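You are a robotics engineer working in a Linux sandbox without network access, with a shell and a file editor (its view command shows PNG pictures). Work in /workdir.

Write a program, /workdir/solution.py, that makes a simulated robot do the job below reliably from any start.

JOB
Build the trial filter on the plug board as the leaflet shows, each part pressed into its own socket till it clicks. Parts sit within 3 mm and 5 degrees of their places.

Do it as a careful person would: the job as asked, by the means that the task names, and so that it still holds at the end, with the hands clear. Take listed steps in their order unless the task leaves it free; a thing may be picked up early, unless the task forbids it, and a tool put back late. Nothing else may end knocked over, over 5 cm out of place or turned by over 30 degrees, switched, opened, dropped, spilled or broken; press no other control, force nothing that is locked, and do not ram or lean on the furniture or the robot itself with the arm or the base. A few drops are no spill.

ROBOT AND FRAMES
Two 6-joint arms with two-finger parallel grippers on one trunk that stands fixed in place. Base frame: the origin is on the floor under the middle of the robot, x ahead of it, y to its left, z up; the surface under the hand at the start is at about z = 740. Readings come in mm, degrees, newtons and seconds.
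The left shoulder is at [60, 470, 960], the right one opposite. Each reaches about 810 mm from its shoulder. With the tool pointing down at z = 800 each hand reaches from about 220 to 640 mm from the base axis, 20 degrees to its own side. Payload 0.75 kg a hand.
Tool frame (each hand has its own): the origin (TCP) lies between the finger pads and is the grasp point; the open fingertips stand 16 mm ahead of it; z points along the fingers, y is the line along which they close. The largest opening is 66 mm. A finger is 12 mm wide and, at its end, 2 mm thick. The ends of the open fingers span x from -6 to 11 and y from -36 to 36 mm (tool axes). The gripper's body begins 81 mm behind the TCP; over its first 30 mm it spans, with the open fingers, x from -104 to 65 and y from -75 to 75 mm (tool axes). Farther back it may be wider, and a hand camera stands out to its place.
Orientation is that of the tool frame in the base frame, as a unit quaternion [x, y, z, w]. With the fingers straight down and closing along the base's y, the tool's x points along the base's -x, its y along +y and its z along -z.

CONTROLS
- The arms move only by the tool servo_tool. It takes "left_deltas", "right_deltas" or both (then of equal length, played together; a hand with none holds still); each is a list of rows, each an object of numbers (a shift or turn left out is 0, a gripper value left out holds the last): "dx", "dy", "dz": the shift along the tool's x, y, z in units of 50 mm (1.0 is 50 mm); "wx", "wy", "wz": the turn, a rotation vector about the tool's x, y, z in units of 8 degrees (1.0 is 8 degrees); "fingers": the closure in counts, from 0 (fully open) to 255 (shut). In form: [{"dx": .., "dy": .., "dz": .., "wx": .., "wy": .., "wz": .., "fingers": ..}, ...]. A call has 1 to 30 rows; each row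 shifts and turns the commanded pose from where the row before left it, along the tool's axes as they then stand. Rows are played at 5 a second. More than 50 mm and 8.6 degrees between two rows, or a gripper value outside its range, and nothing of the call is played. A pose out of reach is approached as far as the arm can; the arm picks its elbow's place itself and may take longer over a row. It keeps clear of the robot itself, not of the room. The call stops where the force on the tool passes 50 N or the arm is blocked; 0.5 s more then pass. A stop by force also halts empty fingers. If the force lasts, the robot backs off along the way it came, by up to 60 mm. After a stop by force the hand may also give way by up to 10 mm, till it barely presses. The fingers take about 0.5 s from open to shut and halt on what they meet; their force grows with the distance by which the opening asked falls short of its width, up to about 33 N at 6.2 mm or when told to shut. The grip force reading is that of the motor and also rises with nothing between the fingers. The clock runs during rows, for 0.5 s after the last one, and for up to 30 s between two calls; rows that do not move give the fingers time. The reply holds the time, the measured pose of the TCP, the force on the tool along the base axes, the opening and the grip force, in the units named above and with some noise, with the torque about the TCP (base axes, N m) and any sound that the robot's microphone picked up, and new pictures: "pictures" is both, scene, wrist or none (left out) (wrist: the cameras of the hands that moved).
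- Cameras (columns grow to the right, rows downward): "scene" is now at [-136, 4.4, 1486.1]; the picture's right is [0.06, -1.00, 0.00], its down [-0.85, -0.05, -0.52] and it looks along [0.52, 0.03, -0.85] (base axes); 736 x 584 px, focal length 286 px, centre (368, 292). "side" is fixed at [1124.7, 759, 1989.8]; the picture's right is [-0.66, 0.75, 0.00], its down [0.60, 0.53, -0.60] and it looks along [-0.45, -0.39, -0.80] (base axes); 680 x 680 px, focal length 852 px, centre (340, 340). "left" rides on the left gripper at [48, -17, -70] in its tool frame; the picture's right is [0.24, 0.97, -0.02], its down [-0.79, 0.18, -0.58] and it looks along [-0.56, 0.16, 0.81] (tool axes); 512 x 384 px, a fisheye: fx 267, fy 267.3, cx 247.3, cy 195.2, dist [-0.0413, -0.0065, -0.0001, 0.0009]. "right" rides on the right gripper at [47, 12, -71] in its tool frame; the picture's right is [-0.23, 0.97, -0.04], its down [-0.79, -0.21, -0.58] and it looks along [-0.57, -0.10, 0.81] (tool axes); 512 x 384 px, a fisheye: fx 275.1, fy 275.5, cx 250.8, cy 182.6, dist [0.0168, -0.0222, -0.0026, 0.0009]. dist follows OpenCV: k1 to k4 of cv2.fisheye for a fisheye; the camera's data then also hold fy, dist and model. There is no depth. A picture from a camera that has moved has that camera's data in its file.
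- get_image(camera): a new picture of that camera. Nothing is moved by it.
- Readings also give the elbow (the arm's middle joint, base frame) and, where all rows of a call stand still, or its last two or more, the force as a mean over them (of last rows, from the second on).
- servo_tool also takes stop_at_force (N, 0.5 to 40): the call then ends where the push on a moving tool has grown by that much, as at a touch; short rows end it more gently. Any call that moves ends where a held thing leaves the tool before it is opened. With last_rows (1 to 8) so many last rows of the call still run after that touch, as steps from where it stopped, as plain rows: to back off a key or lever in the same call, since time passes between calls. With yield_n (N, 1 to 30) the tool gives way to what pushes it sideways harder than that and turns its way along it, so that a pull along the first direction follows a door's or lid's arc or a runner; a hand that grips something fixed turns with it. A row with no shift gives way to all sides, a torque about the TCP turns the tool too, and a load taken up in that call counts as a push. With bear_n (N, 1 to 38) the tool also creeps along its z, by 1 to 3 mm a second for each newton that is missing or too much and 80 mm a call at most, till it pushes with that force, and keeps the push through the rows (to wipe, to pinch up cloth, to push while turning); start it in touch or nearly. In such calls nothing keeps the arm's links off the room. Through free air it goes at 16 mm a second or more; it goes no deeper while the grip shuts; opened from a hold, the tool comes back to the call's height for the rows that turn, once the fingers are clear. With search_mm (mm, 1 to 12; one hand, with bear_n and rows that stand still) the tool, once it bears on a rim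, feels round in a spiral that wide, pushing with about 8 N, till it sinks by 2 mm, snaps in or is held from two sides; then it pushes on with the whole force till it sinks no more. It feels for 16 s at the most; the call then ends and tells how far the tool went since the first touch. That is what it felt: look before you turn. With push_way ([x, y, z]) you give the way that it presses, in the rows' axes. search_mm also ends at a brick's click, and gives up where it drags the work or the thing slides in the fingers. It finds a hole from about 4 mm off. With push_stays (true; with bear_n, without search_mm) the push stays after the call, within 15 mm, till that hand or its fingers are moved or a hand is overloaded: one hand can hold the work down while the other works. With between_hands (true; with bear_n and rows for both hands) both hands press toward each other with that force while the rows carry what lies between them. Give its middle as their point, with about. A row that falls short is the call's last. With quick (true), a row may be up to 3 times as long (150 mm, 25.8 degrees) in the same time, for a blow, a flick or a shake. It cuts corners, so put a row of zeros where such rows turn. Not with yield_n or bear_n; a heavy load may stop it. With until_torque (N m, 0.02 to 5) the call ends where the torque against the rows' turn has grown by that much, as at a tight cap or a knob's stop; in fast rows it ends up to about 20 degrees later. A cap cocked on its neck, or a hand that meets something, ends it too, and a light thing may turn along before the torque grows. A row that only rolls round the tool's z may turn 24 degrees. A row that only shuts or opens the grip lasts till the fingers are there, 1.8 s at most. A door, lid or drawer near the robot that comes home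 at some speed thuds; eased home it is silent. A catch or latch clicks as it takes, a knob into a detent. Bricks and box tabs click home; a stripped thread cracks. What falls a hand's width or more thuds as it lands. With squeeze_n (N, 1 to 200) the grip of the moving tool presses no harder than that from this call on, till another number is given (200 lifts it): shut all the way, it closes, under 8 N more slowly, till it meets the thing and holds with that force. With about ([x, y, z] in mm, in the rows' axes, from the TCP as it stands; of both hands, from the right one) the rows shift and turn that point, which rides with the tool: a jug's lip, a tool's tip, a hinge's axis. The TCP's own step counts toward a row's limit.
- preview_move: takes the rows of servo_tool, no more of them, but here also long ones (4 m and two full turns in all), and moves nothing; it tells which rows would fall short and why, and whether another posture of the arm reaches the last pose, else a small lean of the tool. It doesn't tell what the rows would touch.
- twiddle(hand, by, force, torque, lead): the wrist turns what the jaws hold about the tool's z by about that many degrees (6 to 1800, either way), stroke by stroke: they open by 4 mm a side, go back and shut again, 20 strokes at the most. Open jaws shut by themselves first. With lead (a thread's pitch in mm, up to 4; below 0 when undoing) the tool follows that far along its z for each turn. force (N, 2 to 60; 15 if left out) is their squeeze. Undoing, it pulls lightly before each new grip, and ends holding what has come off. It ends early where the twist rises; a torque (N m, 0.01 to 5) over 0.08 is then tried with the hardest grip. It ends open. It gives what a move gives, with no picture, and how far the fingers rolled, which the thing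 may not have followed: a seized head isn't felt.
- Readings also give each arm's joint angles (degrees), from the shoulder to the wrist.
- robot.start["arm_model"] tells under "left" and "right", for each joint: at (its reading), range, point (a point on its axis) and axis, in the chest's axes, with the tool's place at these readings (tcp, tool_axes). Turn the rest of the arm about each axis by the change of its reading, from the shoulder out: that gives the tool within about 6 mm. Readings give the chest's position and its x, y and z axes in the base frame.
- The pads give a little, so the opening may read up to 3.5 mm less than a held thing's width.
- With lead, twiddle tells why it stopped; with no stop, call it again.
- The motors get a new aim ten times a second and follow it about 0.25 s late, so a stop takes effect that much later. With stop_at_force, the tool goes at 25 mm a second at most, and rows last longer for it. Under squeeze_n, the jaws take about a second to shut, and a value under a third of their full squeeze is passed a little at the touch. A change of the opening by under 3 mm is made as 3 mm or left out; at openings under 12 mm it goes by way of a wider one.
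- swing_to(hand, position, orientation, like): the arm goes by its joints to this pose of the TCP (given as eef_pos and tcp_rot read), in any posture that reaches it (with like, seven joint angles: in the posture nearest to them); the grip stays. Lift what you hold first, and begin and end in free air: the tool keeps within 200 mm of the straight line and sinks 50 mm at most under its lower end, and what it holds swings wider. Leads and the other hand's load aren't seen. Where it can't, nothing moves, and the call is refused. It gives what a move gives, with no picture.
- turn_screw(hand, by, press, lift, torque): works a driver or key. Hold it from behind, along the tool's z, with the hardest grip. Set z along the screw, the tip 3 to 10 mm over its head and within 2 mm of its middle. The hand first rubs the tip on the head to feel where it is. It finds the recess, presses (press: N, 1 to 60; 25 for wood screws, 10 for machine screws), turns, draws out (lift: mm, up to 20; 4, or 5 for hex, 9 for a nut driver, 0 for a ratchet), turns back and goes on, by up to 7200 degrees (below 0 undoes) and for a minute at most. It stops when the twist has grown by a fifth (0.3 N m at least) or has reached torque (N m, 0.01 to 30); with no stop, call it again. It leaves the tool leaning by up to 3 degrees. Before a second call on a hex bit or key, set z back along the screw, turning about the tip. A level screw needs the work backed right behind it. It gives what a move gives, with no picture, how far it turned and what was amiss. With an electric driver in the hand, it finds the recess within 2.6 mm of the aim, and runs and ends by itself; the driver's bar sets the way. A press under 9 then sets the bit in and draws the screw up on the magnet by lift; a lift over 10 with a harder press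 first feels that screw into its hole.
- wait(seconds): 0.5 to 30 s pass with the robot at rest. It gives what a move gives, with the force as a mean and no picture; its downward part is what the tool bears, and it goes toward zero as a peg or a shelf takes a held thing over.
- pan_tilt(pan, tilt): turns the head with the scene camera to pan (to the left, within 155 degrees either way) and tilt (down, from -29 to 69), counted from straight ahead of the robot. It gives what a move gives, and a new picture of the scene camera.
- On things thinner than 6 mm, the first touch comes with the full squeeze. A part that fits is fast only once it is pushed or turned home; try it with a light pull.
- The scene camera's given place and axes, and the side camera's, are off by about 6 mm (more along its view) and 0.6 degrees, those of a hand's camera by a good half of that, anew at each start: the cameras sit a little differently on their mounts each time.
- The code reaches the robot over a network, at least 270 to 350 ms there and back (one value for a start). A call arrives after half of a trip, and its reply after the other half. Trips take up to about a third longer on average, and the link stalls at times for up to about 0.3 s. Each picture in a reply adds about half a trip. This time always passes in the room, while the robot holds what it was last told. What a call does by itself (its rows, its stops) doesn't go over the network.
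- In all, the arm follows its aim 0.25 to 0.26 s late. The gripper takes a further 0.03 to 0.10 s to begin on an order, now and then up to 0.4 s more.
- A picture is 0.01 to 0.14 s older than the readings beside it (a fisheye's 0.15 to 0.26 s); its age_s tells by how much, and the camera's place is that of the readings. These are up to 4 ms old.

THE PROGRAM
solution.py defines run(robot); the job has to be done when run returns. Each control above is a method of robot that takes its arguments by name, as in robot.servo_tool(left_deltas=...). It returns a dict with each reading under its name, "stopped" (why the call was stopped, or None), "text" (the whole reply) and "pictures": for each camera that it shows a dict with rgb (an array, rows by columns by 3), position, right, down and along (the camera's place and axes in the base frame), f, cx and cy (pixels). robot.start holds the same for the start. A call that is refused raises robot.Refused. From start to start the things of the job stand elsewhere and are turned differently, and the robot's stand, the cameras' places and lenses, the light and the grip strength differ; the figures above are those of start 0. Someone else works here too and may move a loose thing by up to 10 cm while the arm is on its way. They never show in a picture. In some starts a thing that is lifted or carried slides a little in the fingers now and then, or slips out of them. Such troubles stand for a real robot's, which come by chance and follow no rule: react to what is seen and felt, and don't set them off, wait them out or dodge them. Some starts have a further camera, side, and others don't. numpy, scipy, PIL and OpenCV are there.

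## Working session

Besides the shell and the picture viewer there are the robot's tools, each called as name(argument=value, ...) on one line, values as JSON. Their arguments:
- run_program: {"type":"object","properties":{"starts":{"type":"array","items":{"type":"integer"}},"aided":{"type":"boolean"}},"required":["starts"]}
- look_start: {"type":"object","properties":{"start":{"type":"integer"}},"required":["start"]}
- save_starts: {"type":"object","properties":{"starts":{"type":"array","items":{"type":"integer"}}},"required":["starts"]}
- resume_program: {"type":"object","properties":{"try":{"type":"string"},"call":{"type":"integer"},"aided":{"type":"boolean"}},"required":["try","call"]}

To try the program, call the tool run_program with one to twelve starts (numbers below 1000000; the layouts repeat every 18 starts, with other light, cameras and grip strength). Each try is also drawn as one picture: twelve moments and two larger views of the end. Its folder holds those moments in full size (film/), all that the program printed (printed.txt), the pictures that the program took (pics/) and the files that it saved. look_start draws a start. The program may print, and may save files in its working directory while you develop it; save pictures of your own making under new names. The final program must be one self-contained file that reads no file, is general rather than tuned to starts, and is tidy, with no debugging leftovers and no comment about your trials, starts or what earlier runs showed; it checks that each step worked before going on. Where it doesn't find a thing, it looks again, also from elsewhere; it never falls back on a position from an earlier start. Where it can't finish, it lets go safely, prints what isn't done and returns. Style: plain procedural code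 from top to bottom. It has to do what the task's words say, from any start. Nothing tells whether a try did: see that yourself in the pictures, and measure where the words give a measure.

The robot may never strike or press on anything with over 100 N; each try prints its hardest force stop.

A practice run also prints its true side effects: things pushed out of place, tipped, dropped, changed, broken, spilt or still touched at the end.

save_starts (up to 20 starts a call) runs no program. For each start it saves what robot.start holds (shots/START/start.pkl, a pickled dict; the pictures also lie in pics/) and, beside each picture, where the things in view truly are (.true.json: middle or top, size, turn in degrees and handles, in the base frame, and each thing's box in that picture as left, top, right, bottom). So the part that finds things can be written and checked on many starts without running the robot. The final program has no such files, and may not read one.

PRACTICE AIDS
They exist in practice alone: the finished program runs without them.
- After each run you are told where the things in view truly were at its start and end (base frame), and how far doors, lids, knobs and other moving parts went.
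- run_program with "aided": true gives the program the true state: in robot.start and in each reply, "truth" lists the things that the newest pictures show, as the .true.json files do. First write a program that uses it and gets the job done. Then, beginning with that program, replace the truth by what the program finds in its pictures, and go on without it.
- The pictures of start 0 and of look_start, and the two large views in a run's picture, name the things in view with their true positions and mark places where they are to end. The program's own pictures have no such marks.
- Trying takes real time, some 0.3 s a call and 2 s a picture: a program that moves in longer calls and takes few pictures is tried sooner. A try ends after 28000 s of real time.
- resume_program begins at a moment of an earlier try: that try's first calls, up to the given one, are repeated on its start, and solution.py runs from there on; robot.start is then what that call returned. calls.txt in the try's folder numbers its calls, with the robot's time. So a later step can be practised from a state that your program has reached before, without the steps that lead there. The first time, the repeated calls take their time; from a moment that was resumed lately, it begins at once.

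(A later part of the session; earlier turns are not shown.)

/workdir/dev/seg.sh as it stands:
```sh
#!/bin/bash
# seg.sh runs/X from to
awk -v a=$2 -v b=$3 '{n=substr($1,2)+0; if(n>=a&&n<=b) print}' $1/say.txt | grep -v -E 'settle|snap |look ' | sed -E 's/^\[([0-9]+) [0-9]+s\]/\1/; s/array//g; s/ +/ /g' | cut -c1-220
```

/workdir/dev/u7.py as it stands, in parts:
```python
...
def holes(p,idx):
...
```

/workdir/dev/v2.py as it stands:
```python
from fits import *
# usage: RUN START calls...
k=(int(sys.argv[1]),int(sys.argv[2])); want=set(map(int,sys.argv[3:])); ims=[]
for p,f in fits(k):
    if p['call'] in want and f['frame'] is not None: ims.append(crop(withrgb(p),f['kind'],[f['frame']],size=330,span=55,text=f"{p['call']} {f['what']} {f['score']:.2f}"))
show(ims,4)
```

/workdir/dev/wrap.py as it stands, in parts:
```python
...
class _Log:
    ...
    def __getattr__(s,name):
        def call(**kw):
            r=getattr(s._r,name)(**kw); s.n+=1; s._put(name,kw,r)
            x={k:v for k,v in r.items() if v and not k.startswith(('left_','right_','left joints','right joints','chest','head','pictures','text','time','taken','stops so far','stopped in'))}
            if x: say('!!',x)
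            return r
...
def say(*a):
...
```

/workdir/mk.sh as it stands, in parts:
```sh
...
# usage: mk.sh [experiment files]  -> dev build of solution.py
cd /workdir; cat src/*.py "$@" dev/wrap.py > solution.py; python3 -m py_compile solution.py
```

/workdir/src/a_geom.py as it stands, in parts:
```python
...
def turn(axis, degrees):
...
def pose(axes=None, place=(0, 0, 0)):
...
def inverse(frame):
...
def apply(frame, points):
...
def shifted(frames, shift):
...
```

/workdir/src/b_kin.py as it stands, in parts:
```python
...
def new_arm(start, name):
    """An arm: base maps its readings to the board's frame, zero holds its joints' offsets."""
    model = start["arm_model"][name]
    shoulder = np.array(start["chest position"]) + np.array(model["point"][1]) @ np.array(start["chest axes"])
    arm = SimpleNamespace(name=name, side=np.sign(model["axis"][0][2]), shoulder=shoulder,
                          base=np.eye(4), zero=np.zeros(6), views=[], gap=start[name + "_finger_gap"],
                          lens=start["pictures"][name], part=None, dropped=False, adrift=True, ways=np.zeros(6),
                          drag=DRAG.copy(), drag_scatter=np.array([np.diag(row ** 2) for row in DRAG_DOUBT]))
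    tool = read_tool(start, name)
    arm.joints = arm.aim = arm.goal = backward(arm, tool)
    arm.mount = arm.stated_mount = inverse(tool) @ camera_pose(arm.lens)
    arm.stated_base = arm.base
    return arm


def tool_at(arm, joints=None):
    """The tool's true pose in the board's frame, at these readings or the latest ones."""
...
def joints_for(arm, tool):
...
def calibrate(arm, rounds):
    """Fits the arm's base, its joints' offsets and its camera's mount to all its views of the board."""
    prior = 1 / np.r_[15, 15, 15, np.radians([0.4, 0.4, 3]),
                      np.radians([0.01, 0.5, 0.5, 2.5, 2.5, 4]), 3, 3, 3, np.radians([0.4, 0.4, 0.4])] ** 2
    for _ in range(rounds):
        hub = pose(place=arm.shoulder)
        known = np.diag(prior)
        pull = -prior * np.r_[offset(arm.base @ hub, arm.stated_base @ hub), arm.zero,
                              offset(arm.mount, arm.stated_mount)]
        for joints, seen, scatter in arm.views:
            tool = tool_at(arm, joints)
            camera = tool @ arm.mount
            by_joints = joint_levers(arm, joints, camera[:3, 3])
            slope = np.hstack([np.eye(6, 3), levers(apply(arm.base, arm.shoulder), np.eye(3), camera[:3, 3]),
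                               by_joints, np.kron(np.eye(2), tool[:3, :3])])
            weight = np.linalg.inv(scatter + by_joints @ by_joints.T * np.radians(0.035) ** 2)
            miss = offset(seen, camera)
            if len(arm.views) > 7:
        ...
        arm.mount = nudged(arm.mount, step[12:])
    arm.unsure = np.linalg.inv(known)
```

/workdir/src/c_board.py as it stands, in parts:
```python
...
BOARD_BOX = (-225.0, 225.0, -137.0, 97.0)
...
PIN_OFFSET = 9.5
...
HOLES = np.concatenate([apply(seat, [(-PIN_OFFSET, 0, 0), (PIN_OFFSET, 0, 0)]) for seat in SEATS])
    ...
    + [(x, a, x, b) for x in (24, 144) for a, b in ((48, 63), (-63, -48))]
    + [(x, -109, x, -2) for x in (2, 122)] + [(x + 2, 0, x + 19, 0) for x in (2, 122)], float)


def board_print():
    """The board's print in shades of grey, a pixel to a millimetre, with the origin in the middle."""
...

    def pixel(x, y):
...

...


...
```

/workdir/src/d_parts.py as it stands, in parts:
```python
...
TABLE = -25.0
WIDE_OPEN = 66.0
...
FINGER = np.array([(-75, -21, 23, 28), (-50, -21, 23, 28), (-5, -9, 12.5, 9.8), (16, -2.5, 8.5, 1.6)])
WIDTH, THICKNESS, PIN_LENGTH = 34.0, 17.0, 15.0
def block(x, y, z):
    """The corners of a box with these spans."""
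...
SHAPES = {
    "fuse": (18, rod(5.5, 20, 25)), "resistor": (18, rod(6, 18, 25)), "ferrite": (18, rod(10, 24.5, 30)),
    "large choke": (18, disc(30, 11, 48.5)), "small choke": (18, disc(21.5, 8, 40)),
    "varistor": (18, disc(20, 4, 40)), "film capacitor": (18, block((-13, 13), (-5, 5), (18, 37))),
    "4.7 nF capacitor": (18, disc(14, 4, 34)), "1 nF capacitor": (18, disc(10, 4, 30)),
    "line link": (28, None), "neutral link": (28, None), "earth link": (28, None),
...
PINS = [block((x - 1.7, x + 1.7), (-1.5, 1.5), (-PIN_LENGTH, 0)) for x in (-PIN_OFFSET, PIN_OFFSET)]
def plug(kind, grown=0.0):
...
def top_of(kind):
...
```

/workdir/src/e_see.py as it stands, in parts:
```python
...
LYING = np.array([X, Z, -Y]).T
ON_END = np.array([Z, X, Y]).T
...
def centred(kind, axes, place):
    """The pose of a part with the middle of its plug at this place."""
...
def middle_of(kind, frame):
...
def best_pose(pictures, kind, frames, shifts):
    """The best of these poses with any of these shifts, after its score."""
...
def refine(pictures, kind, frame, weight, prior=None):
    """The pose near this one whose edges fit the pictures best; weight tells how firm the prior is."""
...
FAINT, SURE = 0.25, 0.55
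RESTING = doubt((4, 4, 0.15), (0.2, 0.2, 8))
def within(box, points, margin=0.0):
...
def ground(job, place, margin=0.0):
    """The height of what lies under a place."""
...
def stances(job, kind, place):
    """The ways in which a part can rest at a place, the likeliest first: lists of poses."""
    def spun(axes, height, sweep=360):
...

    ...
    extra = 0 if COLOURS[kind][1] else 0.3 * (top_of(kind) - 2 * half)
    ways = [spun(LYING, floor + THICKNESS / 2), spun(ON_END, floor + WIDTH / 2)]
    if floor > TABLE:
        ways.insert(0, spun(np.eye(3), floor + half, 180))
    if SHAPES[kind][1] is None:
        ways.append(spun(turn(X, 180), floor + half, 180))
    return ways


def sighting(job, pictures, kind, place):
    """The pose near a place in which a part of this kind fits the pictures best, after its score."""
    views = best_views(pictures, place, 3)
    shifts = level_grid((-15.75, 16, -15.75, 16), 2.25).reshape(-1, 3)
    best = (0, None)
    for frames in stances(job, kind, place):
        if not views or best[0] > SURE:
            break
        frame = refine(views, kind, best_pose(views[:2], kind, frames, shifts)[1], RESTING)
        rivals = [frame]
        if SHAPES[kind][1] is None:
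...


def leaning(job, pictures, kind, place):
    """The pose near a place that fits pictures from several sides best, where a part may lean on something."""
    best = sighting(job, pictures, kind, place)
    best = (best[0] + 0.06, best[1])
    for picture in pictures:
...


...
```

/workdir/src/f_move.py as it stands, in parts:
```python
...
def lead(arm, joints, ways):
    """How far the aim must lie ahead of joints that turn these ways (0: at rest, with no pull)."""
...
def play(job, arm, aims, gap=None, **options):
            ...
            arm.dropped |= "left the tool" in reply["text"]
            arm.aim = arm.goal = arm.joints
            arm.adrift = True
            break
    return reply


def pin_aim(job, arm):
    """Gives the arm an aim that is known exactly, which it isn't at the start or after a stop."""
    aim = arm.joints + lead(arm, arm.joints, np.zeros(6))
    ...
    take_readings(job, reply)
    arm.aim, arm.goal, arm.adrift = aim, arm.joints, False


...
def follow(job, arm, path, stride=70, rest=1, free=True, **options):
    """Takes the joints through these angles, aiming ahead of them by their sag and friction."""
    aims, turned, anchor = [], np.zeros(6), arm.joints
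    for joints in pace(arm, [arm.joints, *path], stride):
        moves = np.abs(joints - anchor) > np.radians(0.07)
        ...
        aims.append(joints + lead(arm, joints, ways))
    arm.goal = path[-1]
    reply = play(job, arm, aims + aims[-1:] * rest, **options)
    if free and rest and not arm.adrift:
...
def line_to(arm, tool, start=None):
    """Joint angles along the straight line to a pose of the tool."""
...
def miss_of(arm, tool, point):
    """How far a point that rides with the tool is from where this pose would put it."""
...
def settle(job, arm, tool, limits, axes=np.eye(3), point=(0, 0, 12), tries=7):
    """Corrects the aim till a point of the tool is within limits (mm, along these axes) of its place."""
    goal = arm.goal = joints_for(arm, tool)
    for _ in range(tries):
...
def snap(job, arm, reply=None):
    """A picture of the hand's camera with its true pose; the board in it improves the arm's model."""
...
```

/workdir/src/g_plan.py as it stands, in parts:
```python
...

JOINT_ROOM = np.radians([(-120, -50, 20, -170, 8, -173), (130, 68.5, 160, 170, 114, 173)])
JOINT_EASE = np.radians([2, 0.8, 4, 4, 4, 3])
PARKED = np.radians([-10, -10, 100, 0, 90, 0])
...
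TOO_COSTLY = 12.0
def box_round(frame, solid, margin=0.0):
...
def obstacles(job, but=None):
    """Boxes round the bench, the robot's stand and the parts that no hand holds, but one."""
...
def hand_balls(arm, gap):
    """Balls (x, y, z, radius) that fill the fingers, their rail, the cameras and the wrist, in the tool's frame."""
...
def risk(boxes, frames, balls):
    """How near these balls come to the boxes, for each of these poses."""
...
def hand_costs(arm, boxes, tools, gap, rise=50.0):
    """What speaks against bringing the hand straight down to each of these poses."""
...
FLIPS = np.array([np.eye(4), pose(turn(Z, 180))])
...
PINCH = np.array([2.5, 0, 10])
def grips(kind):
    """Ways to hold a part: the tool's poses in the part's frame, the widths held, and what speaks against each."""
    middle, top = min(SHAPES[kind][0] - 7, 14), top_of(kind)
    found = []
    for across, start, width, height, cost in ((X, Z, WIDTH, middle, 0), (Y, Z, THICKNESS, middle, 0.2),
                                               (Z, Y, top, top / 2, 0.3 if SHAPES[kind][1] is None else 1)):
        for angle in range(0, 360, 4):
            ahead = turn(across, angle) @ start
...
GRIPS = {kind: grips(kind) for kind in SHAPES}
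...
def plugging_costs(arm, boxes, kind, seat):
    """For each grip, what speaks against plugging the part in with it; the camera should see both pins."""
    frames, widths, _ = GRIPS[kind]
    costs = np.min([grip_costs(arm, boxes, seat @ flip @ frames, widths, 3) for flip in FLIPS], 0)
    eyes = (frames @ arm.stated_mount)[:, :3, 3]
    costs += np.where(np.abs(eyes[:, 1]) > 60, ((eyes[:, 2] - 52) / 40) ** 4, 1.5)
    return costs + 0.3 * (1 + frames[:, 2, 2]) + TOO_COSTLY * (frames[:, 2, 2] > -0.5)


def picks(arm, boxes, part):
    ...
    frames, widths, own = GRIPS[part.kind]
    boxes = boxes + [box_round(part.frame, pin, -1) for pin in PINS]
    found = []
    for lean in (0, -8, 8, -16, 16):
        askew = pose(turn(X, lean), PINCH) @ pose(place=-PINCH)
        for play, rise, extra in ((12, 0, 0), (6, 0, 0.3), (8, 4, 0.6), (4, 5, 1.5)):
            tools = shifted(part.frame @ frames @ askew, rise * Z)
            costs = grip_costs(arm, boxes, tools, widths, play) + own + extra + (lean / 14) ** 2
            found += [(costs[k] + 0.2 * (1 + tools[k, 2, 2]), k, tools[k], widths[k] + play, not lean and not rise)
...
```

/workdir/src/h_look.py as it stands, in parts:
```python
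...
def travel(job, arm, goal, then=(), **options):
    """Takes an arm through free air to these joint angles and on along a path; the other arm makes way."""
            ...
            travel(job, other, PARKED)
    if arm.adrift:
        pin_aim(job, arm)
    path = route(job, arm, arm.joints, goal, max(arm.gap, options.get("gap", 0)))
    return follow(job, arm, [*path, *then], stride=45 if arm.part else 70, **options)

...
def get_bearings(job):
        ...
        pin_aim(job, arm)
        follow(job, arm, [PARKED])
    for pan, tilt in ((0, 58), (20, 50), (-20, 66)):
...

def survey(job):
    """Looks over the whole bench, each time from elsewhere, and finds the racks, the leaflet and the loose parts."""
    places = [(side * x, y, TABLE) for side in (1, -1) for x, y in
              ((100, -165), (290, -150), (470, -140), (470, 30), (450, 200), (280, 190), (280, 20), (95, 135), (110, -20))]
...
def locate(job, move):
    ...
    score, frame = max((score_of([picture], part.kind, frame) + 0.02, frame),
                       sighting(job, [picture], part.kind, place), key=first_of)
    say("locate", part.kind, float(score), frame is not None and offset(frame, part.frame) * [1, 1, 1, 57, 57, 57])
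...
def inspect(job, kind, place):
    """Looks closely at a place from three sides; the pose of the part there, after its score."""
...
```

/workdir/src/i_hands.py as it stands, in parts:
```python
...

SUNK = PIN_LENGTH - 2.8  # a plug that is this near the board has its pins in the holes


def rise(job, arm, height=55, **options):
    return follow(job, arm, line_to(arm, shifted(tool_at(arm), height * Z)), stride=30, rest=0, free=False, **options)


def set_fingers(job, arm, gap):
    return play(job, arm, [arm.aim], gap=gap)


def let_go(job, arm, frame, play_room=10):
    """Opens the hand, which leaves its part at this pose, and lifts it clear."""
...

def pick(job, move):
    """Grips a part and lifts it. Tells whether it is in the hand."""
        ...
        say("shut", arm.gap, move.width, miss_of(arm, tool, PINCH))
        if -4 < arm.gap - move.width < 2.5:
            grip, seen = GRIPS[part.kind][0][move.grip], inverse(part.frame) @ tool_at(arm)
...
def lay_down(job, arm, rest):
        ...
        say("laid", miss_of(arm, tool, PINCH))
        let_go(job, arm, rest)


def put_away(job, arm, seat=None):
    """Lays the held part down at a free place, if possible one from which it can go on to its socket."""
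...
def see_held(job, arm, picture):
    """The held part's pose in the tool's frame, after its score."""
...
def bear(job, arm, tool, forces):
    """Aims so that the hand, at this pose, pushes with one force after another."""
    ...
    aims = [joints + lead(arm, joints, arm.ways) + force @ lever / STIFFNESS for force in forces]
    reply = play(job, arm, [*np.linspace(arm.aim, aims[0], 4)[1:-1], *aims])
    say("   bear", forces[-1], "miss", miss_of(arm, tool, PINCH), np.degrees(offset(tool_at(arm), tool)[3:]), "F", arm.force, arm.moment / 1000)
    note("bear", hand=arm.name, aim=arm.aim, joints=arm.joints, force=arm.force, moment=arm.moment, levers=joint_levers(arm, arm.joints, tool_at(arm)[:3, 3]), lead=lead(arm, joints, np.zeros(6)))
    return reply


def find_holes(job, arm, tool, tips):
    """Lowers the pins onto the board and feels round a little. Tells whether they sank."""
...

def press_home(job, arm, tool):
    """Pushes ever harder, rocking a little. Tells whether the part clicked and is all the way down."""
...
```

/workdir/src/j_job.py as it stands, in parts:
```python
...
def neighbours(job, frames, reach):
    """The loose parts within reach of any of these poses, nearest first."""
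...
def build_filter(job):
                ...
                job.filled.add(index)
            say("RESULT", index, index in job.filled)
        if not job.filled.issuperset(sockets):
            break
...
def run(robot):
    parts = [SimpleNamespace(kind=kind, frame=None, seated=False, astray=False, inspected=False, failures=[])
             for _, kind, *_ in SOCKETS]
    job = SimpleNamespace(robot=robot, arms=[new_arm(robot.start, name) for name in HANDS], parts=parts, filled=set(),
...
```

```bash
cd /workdir/dev && cat >> v4.py <<'EOF'
G=collections.defaultdict(list)
for r in R:
    if r['grip']>=360 and r['gap']: G[r['kind'],r['gap'][1]].append(r['gap'][0])
for k,v in G.items(): print(k,sorted(v))
EOF
python v4.py 16 18 19 | tail -11; cat u9.py | head -30; python u9.py 19 17 19 20 21 23 24 | sed -E 's/[0-9.]+>[0-9.]+\///g; s/ n[0-9]//g; s/ \| /|/g'; python v2.py 19 24 246 256 267 277
```

```text
from base import *
import re
num=lambda l,i=1:np.array(re.findall(r'\[([^\]]*)\]',l)[i].split(),float)
run=int(sys.argv[1])
for s in map(int,sys.argv[2:]):
    txt=open(rundir((run,s))+'/say.txt').read().split('\n'); out=[]
    for i,l in enumerate(txt):
        if 'SEATED' in l or 'NO CLICK' in l:
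            j=max(k for k in range(i) if '] down' in txt[k] or '] circle' in txt[k]); B=[m for m in txt[j:i] if ' bear ' in m]
            out.append('%.1f>%.1f/%.1f n%d F%.0f%s'%(np.linalg.norm(num(txt[j])[:2]),np.linalg.norm(num(B[-1],2)[:2]),num(B[-1],2)[2],len(B)-1,num(B[-2],4)[2],'' if 'SEAT' in l else '!'))
    print(s,' | '.join(out))
17 0.4 F21|0.2 F12|0.5 F26|0.5 F27|0.3 F14|0.4 F26|0.1 F23|0.4 F25|0.4 F23|0.5 F24|0.4 F24|0.9 F25|0.3 F15|0.4 F28|0.5 F24|0.3 F12|0.3 F24|0.3 F24|0.4 F23|0.2 F27
19 0.6 F11|0.1 F20|0.5 F18|0.1 F26|0.7 F26|0.1 F25|0.2 F29|0.3 F19|0.2 F30|0.8 F14|0.8 F17|1.1 F38!|0.0 F22|0.2 F21|0.7 F28|0.7 F28|0.9 F28|0.1 F25|0.1 F24|0.5 F26|0.0 F24
20 0.5 F24|-0.0 F10|0.4 F28|0.5 F24|0.5 F25|0.5 F24|0.5 F18|0.1 F22|0.2 F15|0.3 F11|0.2 F17|0.2 F29|0.8 F28|0.2 F19|0.3 F24|0.1 F16|0.1 F14|0.3 F26|0.2 F23|0.3 F15
21 0.2 F30|0.1 F24|-0.1 F29|0.3 F23|-0.1 F28|-0.2 F16|-0.3 F30|0.2 F23|0.5 F17|-0.3 F16|0.0 F20|0.0 F19|0.4 F12|-0.1 F17|-0.1 F23|-0.1 F24|-0.2 F28|-0.2 F20|0.0 F20|0.0 F22
23 0.4 F16|0.5 F22|0.5 F28|0.8 F11|0.4 F20|0.8 F24|0.2 F12|0.4 F12|0.4 F25|0.6 F26|0.5 F27|0.3 F14|0.4 F23|0.3 F14|0.3 F16|0.5 F25|0.5 F27|0.4 F27|0.5 F11|0.2 F17
24 -0.8 F19|-0.7 F24|-0.8 F26|0.5 F24|-0.3 F23|-0.6 F26|-0.8 F29|0.3 F23|-0.5 F20|-0.6 F10|-0.4 F14|0.5 F20|-0.5 F25|-0.5 F27|-0.5 F23|-0.6 F18|-0.7 F32|-0.7 F24|-0.5 F22Traceback (most recent call last):
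  File "/workdir/dev/v4.py", line 11, in <module>
    if m:=re.search(r'reached \[(.*?)\] \[(.*?)\]',l): cur['miss']=vec(m[1]); cur['F']=vec(m[2])
                                                       ~~~^^^^^^^^
TypeError: 'NoneType' object does not support item assignment
```

View /workdir/m.png

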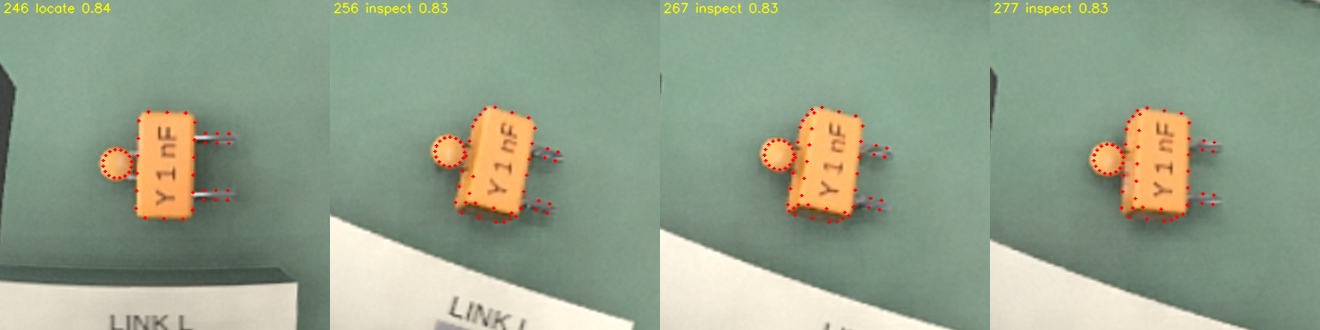

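```bash
cd /workdir/dev && python v4.py 18 19 | tail -11; cd ..; n=$(grep 'NO CLICK' runs/019_start19/say.txt | head -1 | sed -E 's/^\[([0-9]+).*/\1/'); dev/seg.sh runs/019_start19 $((n-14)) $((n+20)) | grep -v rock
```

```text
('earth link', 28.0) [26.7, 26.8, 26.8, 26.9, 26.9, 26.9, 27.0, 27.0, 27.0, 27.0, 27.5, 27.5, 31.1, 32.8]
('1 nF capacitor', 29.83) [17.0, 17.0, 17.3, 29.4, 29.6, 29.7, 29.7, 29.8, 30.0]
('resistor', 24.93) [23.4]
('small choke', 39.66) [38.7, 38.8, 38.8, 39.1, 39.4]
('4.7 nF capacitor', 33.83) [33.3, 34.6, 34.7, 34.8, 35.5]
('film capacitor', 37.0) [35.8, 35.9, 35.9, 36.1, 36.7]
('ferrite', 29.91) [28.7, 30.2]
('neutral link', 28.0) [26.6, 26.8, 26.9, 26.9]
('large choke', 48.04) [47.4, 47.4, 47.5, 47.6, 47.8, 48.7]
('fuse', 24.93) [0.0, 23.4, 23.4]
('line link', 28.0) [26.9, 31.2]
390 hover [-0.7 -0. 19.3] [-0.3 -0.1 -1.3]
391 down [ 1.8 1.5 14.6] [-9.6 -7.2 9.5]
392 circle 1.50 [ 2. 1.1 13. ] [-9.9 -9.8 10.2]
393 circle 3 [ 2.9 0.1 10.5] [-7.8 -8. 5.7]
394 bear [ -0. -0. -23.] miss [-0.4 -0.4 -7.3] [0.3 0.5 0.1] F [ 7. 3.6 15.3] [-0. -0.1 0.1]
395 bear [ -0. -0. -30.7] miss [-0.2 -0.4 -0.2] [0.1 0.2 0.1] F [ 2. -0.4 28.5] [-0.3 -0.1 0. ]
396 bear [ -0. -0. -32.2] miss [-0.1 -0.4 -0.5] [0.1 0.4 0.2] F [-2.6 -3.2 31.9] [-0.4 -0.2 0.1]
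397 bear [ -0. -0. -35.3] miss [ 0. -0.2 -0.6] [0. 0. 0.2] F [-0.6 1. 37.8] [-0.5 -0. -0.3]
398 bear [ -0. -0. -36.5] miss [ 0.1 -0.3 -0.7] [0. 0.2 0.2] F [-1.8 -1.1 41. ] [-0.8 -0.2 -0.5]
399 bear [ -0. -0. -35.5] miss [-0. -0.2 -0.6] [0.1 0.1 0.2] F [-1.7 -1.8 38. ] [-0.5 -0. -0.2]
400 bear [0. 0. 0.] miss [-0.5 -0.1 1.1] [ 0. -0.2 0.1] F [-10.3 -6.4 7.4] [-0.1 0.3 0.2]
400 NO CLICK
401 held 0.32 [-1.3 -0.2 -0.7 0. 1. 0. ]
402 !! {'stopped': 'stopped in row 5 (left hand): the arm was blocked; the commanded pose is now the measured one'}
404 !! {'stopped': 'stopped in row 5 (left hand): the arm was blocked; the commanded pose is now the measured one'}
405 !! {'stopped': 'stopped in row 11 (left hand): the held thing left the tool; the commanded pose is now the measured one'}
405 laid [129.1 3.6 11.1]
409 locate 4.7 nF capacitor 0.00 False
409 plan None
410 search 4.7 nF capacitor 0.00 False
411 search 4.7 nF capacitor 0.00 False
412 search 4.7 nF capacitor 0.43 [25.1 23.8 -0. ]
415 search inspect 4.7 nF capacitor 0.68 (([24.2, 23.5, 0.1]), ([ 0., -0., 1.]))
415 plan ('right', 97, 40, 0.8, 1.6, False)
```

```bash
cd /workdir && cp -r src src_ctx5_a && python - <<'EOF'
import re
def sub(f,a,b):
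    s=open(f).read(); assert s.count(a)==1,(f,a,s.count(a)); open(f,'w').write(s.replace(a,b))
sub('src/c_board.py',"""    + [(x, -109, x, -2) for x in (2, 122)] + [(x + 2, 0, x + 19, 0) for x in (2, 122)], float)""",
"""    + [(x, -109, x, -2) for x in (2, 120)] + [(x, 0.26, x + 17, 0.26) for x in (4, 123)]) + (0.26, -0.26, 0.26, -0.26)""")
sub('src/c_board.py','''def board_print():''','''def in_holes(frame):
    """Whether a part in this pose stands with both its pins in holes."""
    pins = apply(frame, [(-PIN_OFFSET, 0, 0), (PIN_OFFSET, 0, 0)])
    return frame[2, 2] > 0.9 and np.linalg.norm((pins[:, None] - HOLES)[..., :2], axis=2).min(1).max() < 4


def board_print():''')
sub('src/e_see.py','''    """The ways in which a part can rest at a place, the likeliest first: lists of poses."""''','''    """The ways in which a part can rest at a place: lists of poses, each after whether it is a rare way."""''')
sub('src/e_see.py','''    ways = [spun(LYING, floor + THICKNESS / 2), spun(ON_END, floor + WIDTH / 2)]
    if floor > TABLE:
        ways.insert(0, spun(np.eye(3), floor + half, 180))
    if SHAPES[kind][1] is None:
        ways.append(spun(turn(X, 180), floor + half, 180))
''','''    ways = [(False, spun(LYING, floor + THICKNESS / 2)), (True, spun(ON_END, floor + WIDTH / 2))]
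    if floor > TABLE:
        ways.append((False, spun(np.eye(3), floor + half, 180)))
    if SHAPES[kind][1] is None:
        ways.append((True, spun(turn(X, 180), floor + half, 180)))
''')
sub('src/e_see.py','''def sighting(job, pictures, kind, place):
    """The pose near a place in which a part of this kind fits the pictures best, after its score."""
''','''def sighting(job, pictures, kind, place, up=None, enough=SURE):
    """The pose near a place in which a part fits the pictures best, after its score; up may name its upright axis."""
''')
sub('src/e_see.py','''    for frames in stances(job, kind, place):
        if not views or best[0] > SURE:
            break
        frame = refine(views, kind, best_pose(views[:2], kind, frames, shifts)[1], RESTING)
''','''    for rare, frames in stances(job, kind, place):
        if not views or (rare and best[0] > enough) or (up is not None and abs(frames[0][2, :3] @ up) < 0.6):
            continue
        frame = refine(views, kind, best_pose(views[:2], kind, frames, shifts)[1], RESTING)
        if frame[2, 2] > 0.9 and within(BOARD_BOX, place) and not in_holes(frame):
            continue
''')
sub('src/e_see.py','''    best = sighting(job, pictures, kind, place)
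''','''    best = sighting(job, pictures, kind, place, enough=1)
''')
sub('src/h_look.py',"sighting(job, [picture], part.kind, place), key","sighting(job, [picture], part.kind, place, part.frame[2, :3]), key")
sub('src/f_move.py','''            arm.aim = arm.goal = arm.joints
            arm.adrift = True
''','''            for either in job.arms:
                either.aim, either.adrift = either.joints, True
''')
sub('src/f_move.py',"arm.aim, arm.goal, arm.adrift = aim, arm.joints, False","arm.aim, arm.adrift = aim, False")
sub('src/f_move.py',"    arm.goal = path[-1]\n","")
sub('src/f_move.py',"goal = arm.goal = joints_for","goal = joints_for")
sub('src/b_kin.py',"arm.joints = arm.aim = arm.goal = backward","arm.joints = arm.aim = backward")
sub('src/b_kin.py',"    arm.unsure = np.linalg.inv(known)\n","")
sub('src/g_plan.py',"(130, 68.5, 160,","(130, 69.6, 160,")
sub('src/g_plan.py','''    middle, top = min(SHAPES[kind][0] - 7, 14), top_of(kind)
    found = []
    for across, start, width, height, cost in ((X, Z, WIDTH, middle, 0), (Y, Z, THICKNESS, middle, 0.2),
                                               (Z, Y, top, top / 2, 0.3 if SHAPES[kind][1] is None else 1)):
''','''    middle, top, component = min(SHAPES[kind][0] - 7, 14), top_of(kind), SHAPES[kind][1]
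    holds = [(X, Z, WIDTH, middle, 0), (Y, Z, THICKNESS, middle, 0.2), (Z, Y, top, top / 2, 0.5 if component is None else 1.3),
             (X, Z, np.ptp(np.array(PINS)[..., 0]), -9, 2.5)]
    if component is not None:
        holds.append((X, Z, np.ptp(component[:, 0]), component[:, 2].mean(), 2.5))
    found = []
    for across, start, width, height, cost in holds:
''')
sub('src/g_plan.py','''    frames, widths, _ = GRIPS[kind]
    costs = np.min([grip''','''    frames, widths, own = GRIPS[kind]
    costs = np.min([grip''')
sub('src/g_plan.py',"TOO_COSTLY * (frames[:, 2, 2] > -0.5)\n","TOO_COSTLY * ((frames[:, 2, 2] > -0.5) | (own > 0.2))\n")
sub('src/g_plan.py','''    boxes = boxes + [box_round(part.frame, pin, -1) for pin in PINS]
''','''    boxes = boxes + [box_round(part.frame, solid, -1) for solid in (*PINS, plug(part.kind, -1.5))]
''')
sub('src/g_plan.py','''        askew = pose(turn(X, lean), PINCH) @ pose(place=-PINCH)
        for play, rise, extra in ((12, 0, 0), (6, 0, 0.3), (8, 4, 0.6), (4, 5, 1.5)):
            tools = shifted(part.frame @ frames @ askew, rise * Z)
''','''        askew = part.frame @ frames @ pose(turn(X, lean), PINCH) @ pose(place=-PINCH)
        for play, rise, back, extra in ((12, 0, 0, 0), (6, 0, 0, 0.3), (8, 4, 0, 0.6), (4, 5, 0, 1.5), (10, 3, 8, 2.5)):
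            tools = shifted(askew, rise * Z - back * askew[:, :3, 2] * (1, 1, 0))
''')
s=open('src/i_hands.py').read()
a=s.index('def let_go'); b=s.index('def pick(')
s=s[:a]+'''def open_up(job, arm):
    """Opens the fingers till they are as clear as can be of the part between them and of its neighbours."""
    boxes, tool = obstacles(job), tool_at(arm)[None]
    gaps = np.minimum(arm.gap + np.arange(7, 20, 2), WIDE_OPEN)
    set_fingers(job, arm, min(gaps, key=lambda gap: risk(boxes, tool, hand_balls(arm, gap))[0]))


def let_go(job, arm, frame):
    """Opens the hand, which leaves its part at this pose."""
    arm.part.frame, arm.part = frame, None
    open_up(job, arm)


def still_holds(job, arm):
    """Whether the part is still between the fingers; if not, it is taken to lie below them."""
    if arm.part and (arm.gap < 2 or arm.dropped):
        place = tool_at(arm)[:3, 3]
        say("DROPPED", place)
        arm.part.frame = centred(arm.part.kind, LYING, (*place[:2], ground(job, place) + THICKNESS / 2))
        arm.part.astray, arm.part = True, None
    return arm.part is not None


'''+s[b:]
s=s.replace("if -4 < arm.gap - move.width < 2.5:","if 8 < arm.gap < min(move.width + 6, move.opening - 1.5):")
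s=s.replace("        let_go(job, arm, rest)\n","        let_go(job, arm, rest)\n        rise(job, arm)\n")
s=s.replace('''def rise(job, arm, height=55, **options):
    return follow(job, arm, line_to(arm, shifted(tool_at(arm), height * Z)), stride=30, rest=0, free=False, **options)
''','''def rise(job, arm, height=55):
    follow(job, arm, line_to(arm, shifted(tool_at(arm), height * Z)), stride=30, rest=0, free=False)
''')
a=s.index('def press_home'); 
s=s[:a]+'''def rock(job, arm, tool, first, last):
    """Rocks the hand a little at this pose while its downward push goes from one force to another."""
    pushes = np.interp(range(8), (-1, 4), (first, last))
    bear(job, arm, tool, [3.5 * turn(Z, 60 * k) @ X - push * Z for k, push in enumerate(pushes)] + [-last * Z])


def ease_off(job, arm, tool):
    """Takes all push off the hand where it is. Tells how high it stands above this pose."""
    bear(job, arm, shifted(tool, miss_of(arm, tool, PINCH)), [0 * Z])
    return miss_of(arm, tool, PINCH)[2]


def press(job, arm, tool):
    """Pushes ever harder toward this pose till there is a click. Tells the height that is left."""
    side, push = 0.4 * miss_of(arm, tool, PINCH) * (1, 1, 0), JOINT_FRICTION + max(arm.force[2], 0)
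    for force in (6, 15, 23, 29, 35):
        height = miss_of(arm, tool, PINCH)[2]
        if job.clicked or arm.adrift or (force > 25 and not HOME < height < ENTERED):
            break
        before, push = push, push + min(force - arm.force[2], 12)
        rock(job, arm, shifted(tool, side + max(height - 3, 0) * Z), min(before, push), push)
        say("rock", force, miss_of(arm, tool, PINCH))
    return ease_off(job, arm, tool)


def draw_out(job, arm, tool):
    """Pulls the held part straight out of its socket. Tells whether it came."""
    for force in (6, 12, 18, 24):
        if miss_of(arm, tool, PINCH)[2] < 5 and not arm.adrift:
            rock(job, arm, tool, 6 - force - JOINT_FRICTION, -force - JOINT_FRICTION)
            say("DRAW", force, miss_of(arm, tool, PINCH))
    return ease_off(job, arm, tool) > 5


def press_from_above(job, arm, kind, seat, tool):
    """Presses with the fingertips on top of the plug, either side of its component. Tells the height that is left."""
    height, component = SHAPES[kind]
    tips = apply(tool, block(FINGER[-1, 1:3], (0,), FINGER[-1, :1]))
    lowest = np.average(tips, axis=0, weights=np.exp(tips[0, 2] - tips[:, 2]))
    tool = shifted(tool, apply(seat, height * Z) - lowest)
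    follow(job, arm, line_to(arm, shifted(tool, 14 * Z)), stride=8, free=False)
    settle(job, arm, shifted(tool, 14 * Z), (0.8, 1.5, 3), seat[:3, :3])
    set_fingers(job, arm, 22 if component is None else min(max(22, np.ptp(component[:, 0]) + 0.5), 29))
    follow(job, arm, line_to(arm, shifted(tool, 3 * Z)), stride=4, free=False)
    say("ABOVE", miss_of(arm, tool, PINCH), arm.gap, arm.force)
    height = press(job, arm, tool)
    say("pressed from above", float(height), arm.gap, job.clicked)
    open_up(job, arm)
    return height


def leave_in_socket(job, arm, seat, tool, height):
    """Lets go of a part in its socket; if it hasn't clicked, presses it from above, and then has a look."""
    part = arm.part
    let_go(job, arm, seat)
    if not (job.clicked and height < 2 * HOME):
        height = press_from_above(job, arm, part.kind, seat, tool)
    rise(job, arm)
    part.seated = job.clicked and height < 2 * HOME
    if not part.seated:
        score, frame = inspect(job, part.kind, middle_of(part.kind, seat))
        part.seated = score > 0.4 and in_holes(frame) and abs(height) < 2 * HOME
        part.astray = not part.seated
    say("SEATED" if part.seated else "NOT SEATED")


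def plug_in(job, arm, seat):
    """Takes the held part to its socket and presses it in; where its pins don't enter, lays it down again."""
    part, boxes = arm.part, obstacles(job)
    seats = seat @ FLIPS
    seat = seats[hand_costs(arm, boxes, seats @ inverse(arm.hold), arm.gap + 4).argmin()]
    tool = seat @ inverse(arm.hold)
    over = shifted(tool, 70 * Z)
    reply = travel(job, arm, joints_for(arm, over), line_to(arm, shifted(tool, 28 * Z), over), rest=3, pictures="wrist")
    for aside in (0, 0, 0.9, -0.9, 1.8, -1.8):
        if not still_holds(job, arm):
            return
        score, hold = see_held(job, arm, snap(job, arm, reply))
        tool, tips = seat @ inverse(hold), apply(hold, -PIN_LENGTH * Z)
        if score < 0.5 or hand_costs(arm, boxes, tool[None], arm.gap, rise=25)[0] > TOO_COSTLY:
            break
        trial = shifted(tool, aside * seat[:3, 1])
        follow(job, arm, line_to(arm, shifted(trial, 21 * Z)), stride=6, free=False)
        settle(job, arm, shifted(trial, 20 * Z), (0.65, 0.65, 3.2), point=tips)
        say("hover", miss_of(arm, trial, tips), arm.force)
        job.clicked = False
        if find_holes(job, arm, trial, tips):
            height = press(job, arm, tool)
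            say("clicked" if job.clicked else "NO CLICK", float(height))
            # A part that goes all the way down without a click is drawn out and pressed in once more.
            again = height < HOME and not job.clicked and not part.drawn
            part.drawn |= again
            if height < ENTERED and not (again and draw_out(job, arm, tool)) and still_holds(job, arm):
                leave_in_socket(job, arm, seat, tool, height)
                return
        reply = follow(job, arm, line_to(arm, shifted(tool, 32 * Z)), stride=10, rest=3, free=False, pictures="wrist")
    rise(job, arm)
    put_away(job, arm, seat)
    part.astray = True
'''
s=s.replace('''SUNK = PIN_LENGTH - 2.8  # a plug that is this near the board has its pins in the holes
''','''# A plug's heights over the board: its pins have found the holes, they are well in, and it is all the way down.
SUNK, ENTERED, HOME = PIN_LENGTH - 2.8, PIN_LENGTH - 4.5, 1.5
JOINT_FRICTION = 9.0  # newtons of a push that are lost in the joints
''')
s=s.replace("    reply = play(job, arm, [*np.linspace(arm.aim, aims[0], 4)","    play(job, arm, [*np.linspace(arm.aim, aims[0], 4)").replace("lead=lead(arm, joints, np.zeros(6)))\n    return reply\n","lead=lead(arm, joints, np.zeros(6)))\n")
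s=s.replace("    return play(job, arm, [arm.aim], gap=gap)","    play(job, arm, [arm.aim], gap=gap)")
open('src/i_hands.py','w').write(s)
sub('src/h_look.py','''    if arm.adrift:
        pin_aim(job, arm)
''','')
sub('src/f_move.py','''    aims, turned, anchor = [], np.zeros(6), arm.joints
''','''    if arm.adrift:
        pin_aim(job, arm)
    aims, turned, anchor = [], np.zeros(6), arm.joints
''')
sub('src/h_look.py',"        pin_aim(job, arm)\n        follow(job, arm, [PARKED])","        follow(job, arm, [PARKED])")
sub('src/j_job.py',"inspected=False, failures=[])\n","inspected=False, drawn=False,\n                             failures=[])")
sub('src/j_job.py',"failures=[])             for _","failures=[]) for _")
sub('src/j_job.py','''            say("RESULT", index, index in job.filled)\n''','')
sub('src/j_job.py','''            survey(job)
    return False''','''            survey(job)
    say("RESULT", index, False)
    return False''')
sub('dev/wrap.py',"        def call(**kw):\n","        def call(**kw):\n            if s.t>globals().get('TIME_CAP',2600): raise RuntimeError('time cap')\n")
EOF
grep -n "goal\b" src/*.py | grep "arm.goal"; grep -n "def shifted" -A6 src/a_geom.py; cd dev; timeout 550 python v1.py
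```

```text
52:def shifted(frames, shift):
53-    return pose(place=shift) @ frames
54-
55-
56-def apart(a, b):
57-    """Distance (mm) and angle (degrees) between two poses."""
58-    cosine = (np.sum(a[:3, :3] * b[:3, :3]) - 1) / 2
left [-402.26 -421.54  191.46]
right [ 541.53 -424.94  191.78]Traceback (most recent call last):
  File "/workdir/dev/v1.py", line 19, in <module>
    m=first_moves(job,obstacles(job,p),p)
  File "/workdir/src/g_plan.py", line 220, in first_moves
    for cost, k, tool, opening, square in picks(arm, boxes, part):
                                          ~~~~~^^^^^^^^^^^^^^^^^^
  File "/workdir/src/g_plan.py", line 171, in picks
    tools = shifted(askew, rise * Z - back * askew[:, :3, 2] * (1, 1, 0))
  File "/workdir/src/a_geom.py", line 53, in shifted
    return pose(place=shift) @ frames
           ~~~~^^^^^^^^^^^^^
  File "/workdir/src/a_geom.py", line 40, in pose
    result[:3, 3] = place
    ~~~~~~^^^^^^^
ValueError: could not broadcast input array from shape (900,3) into shape (3,)
```

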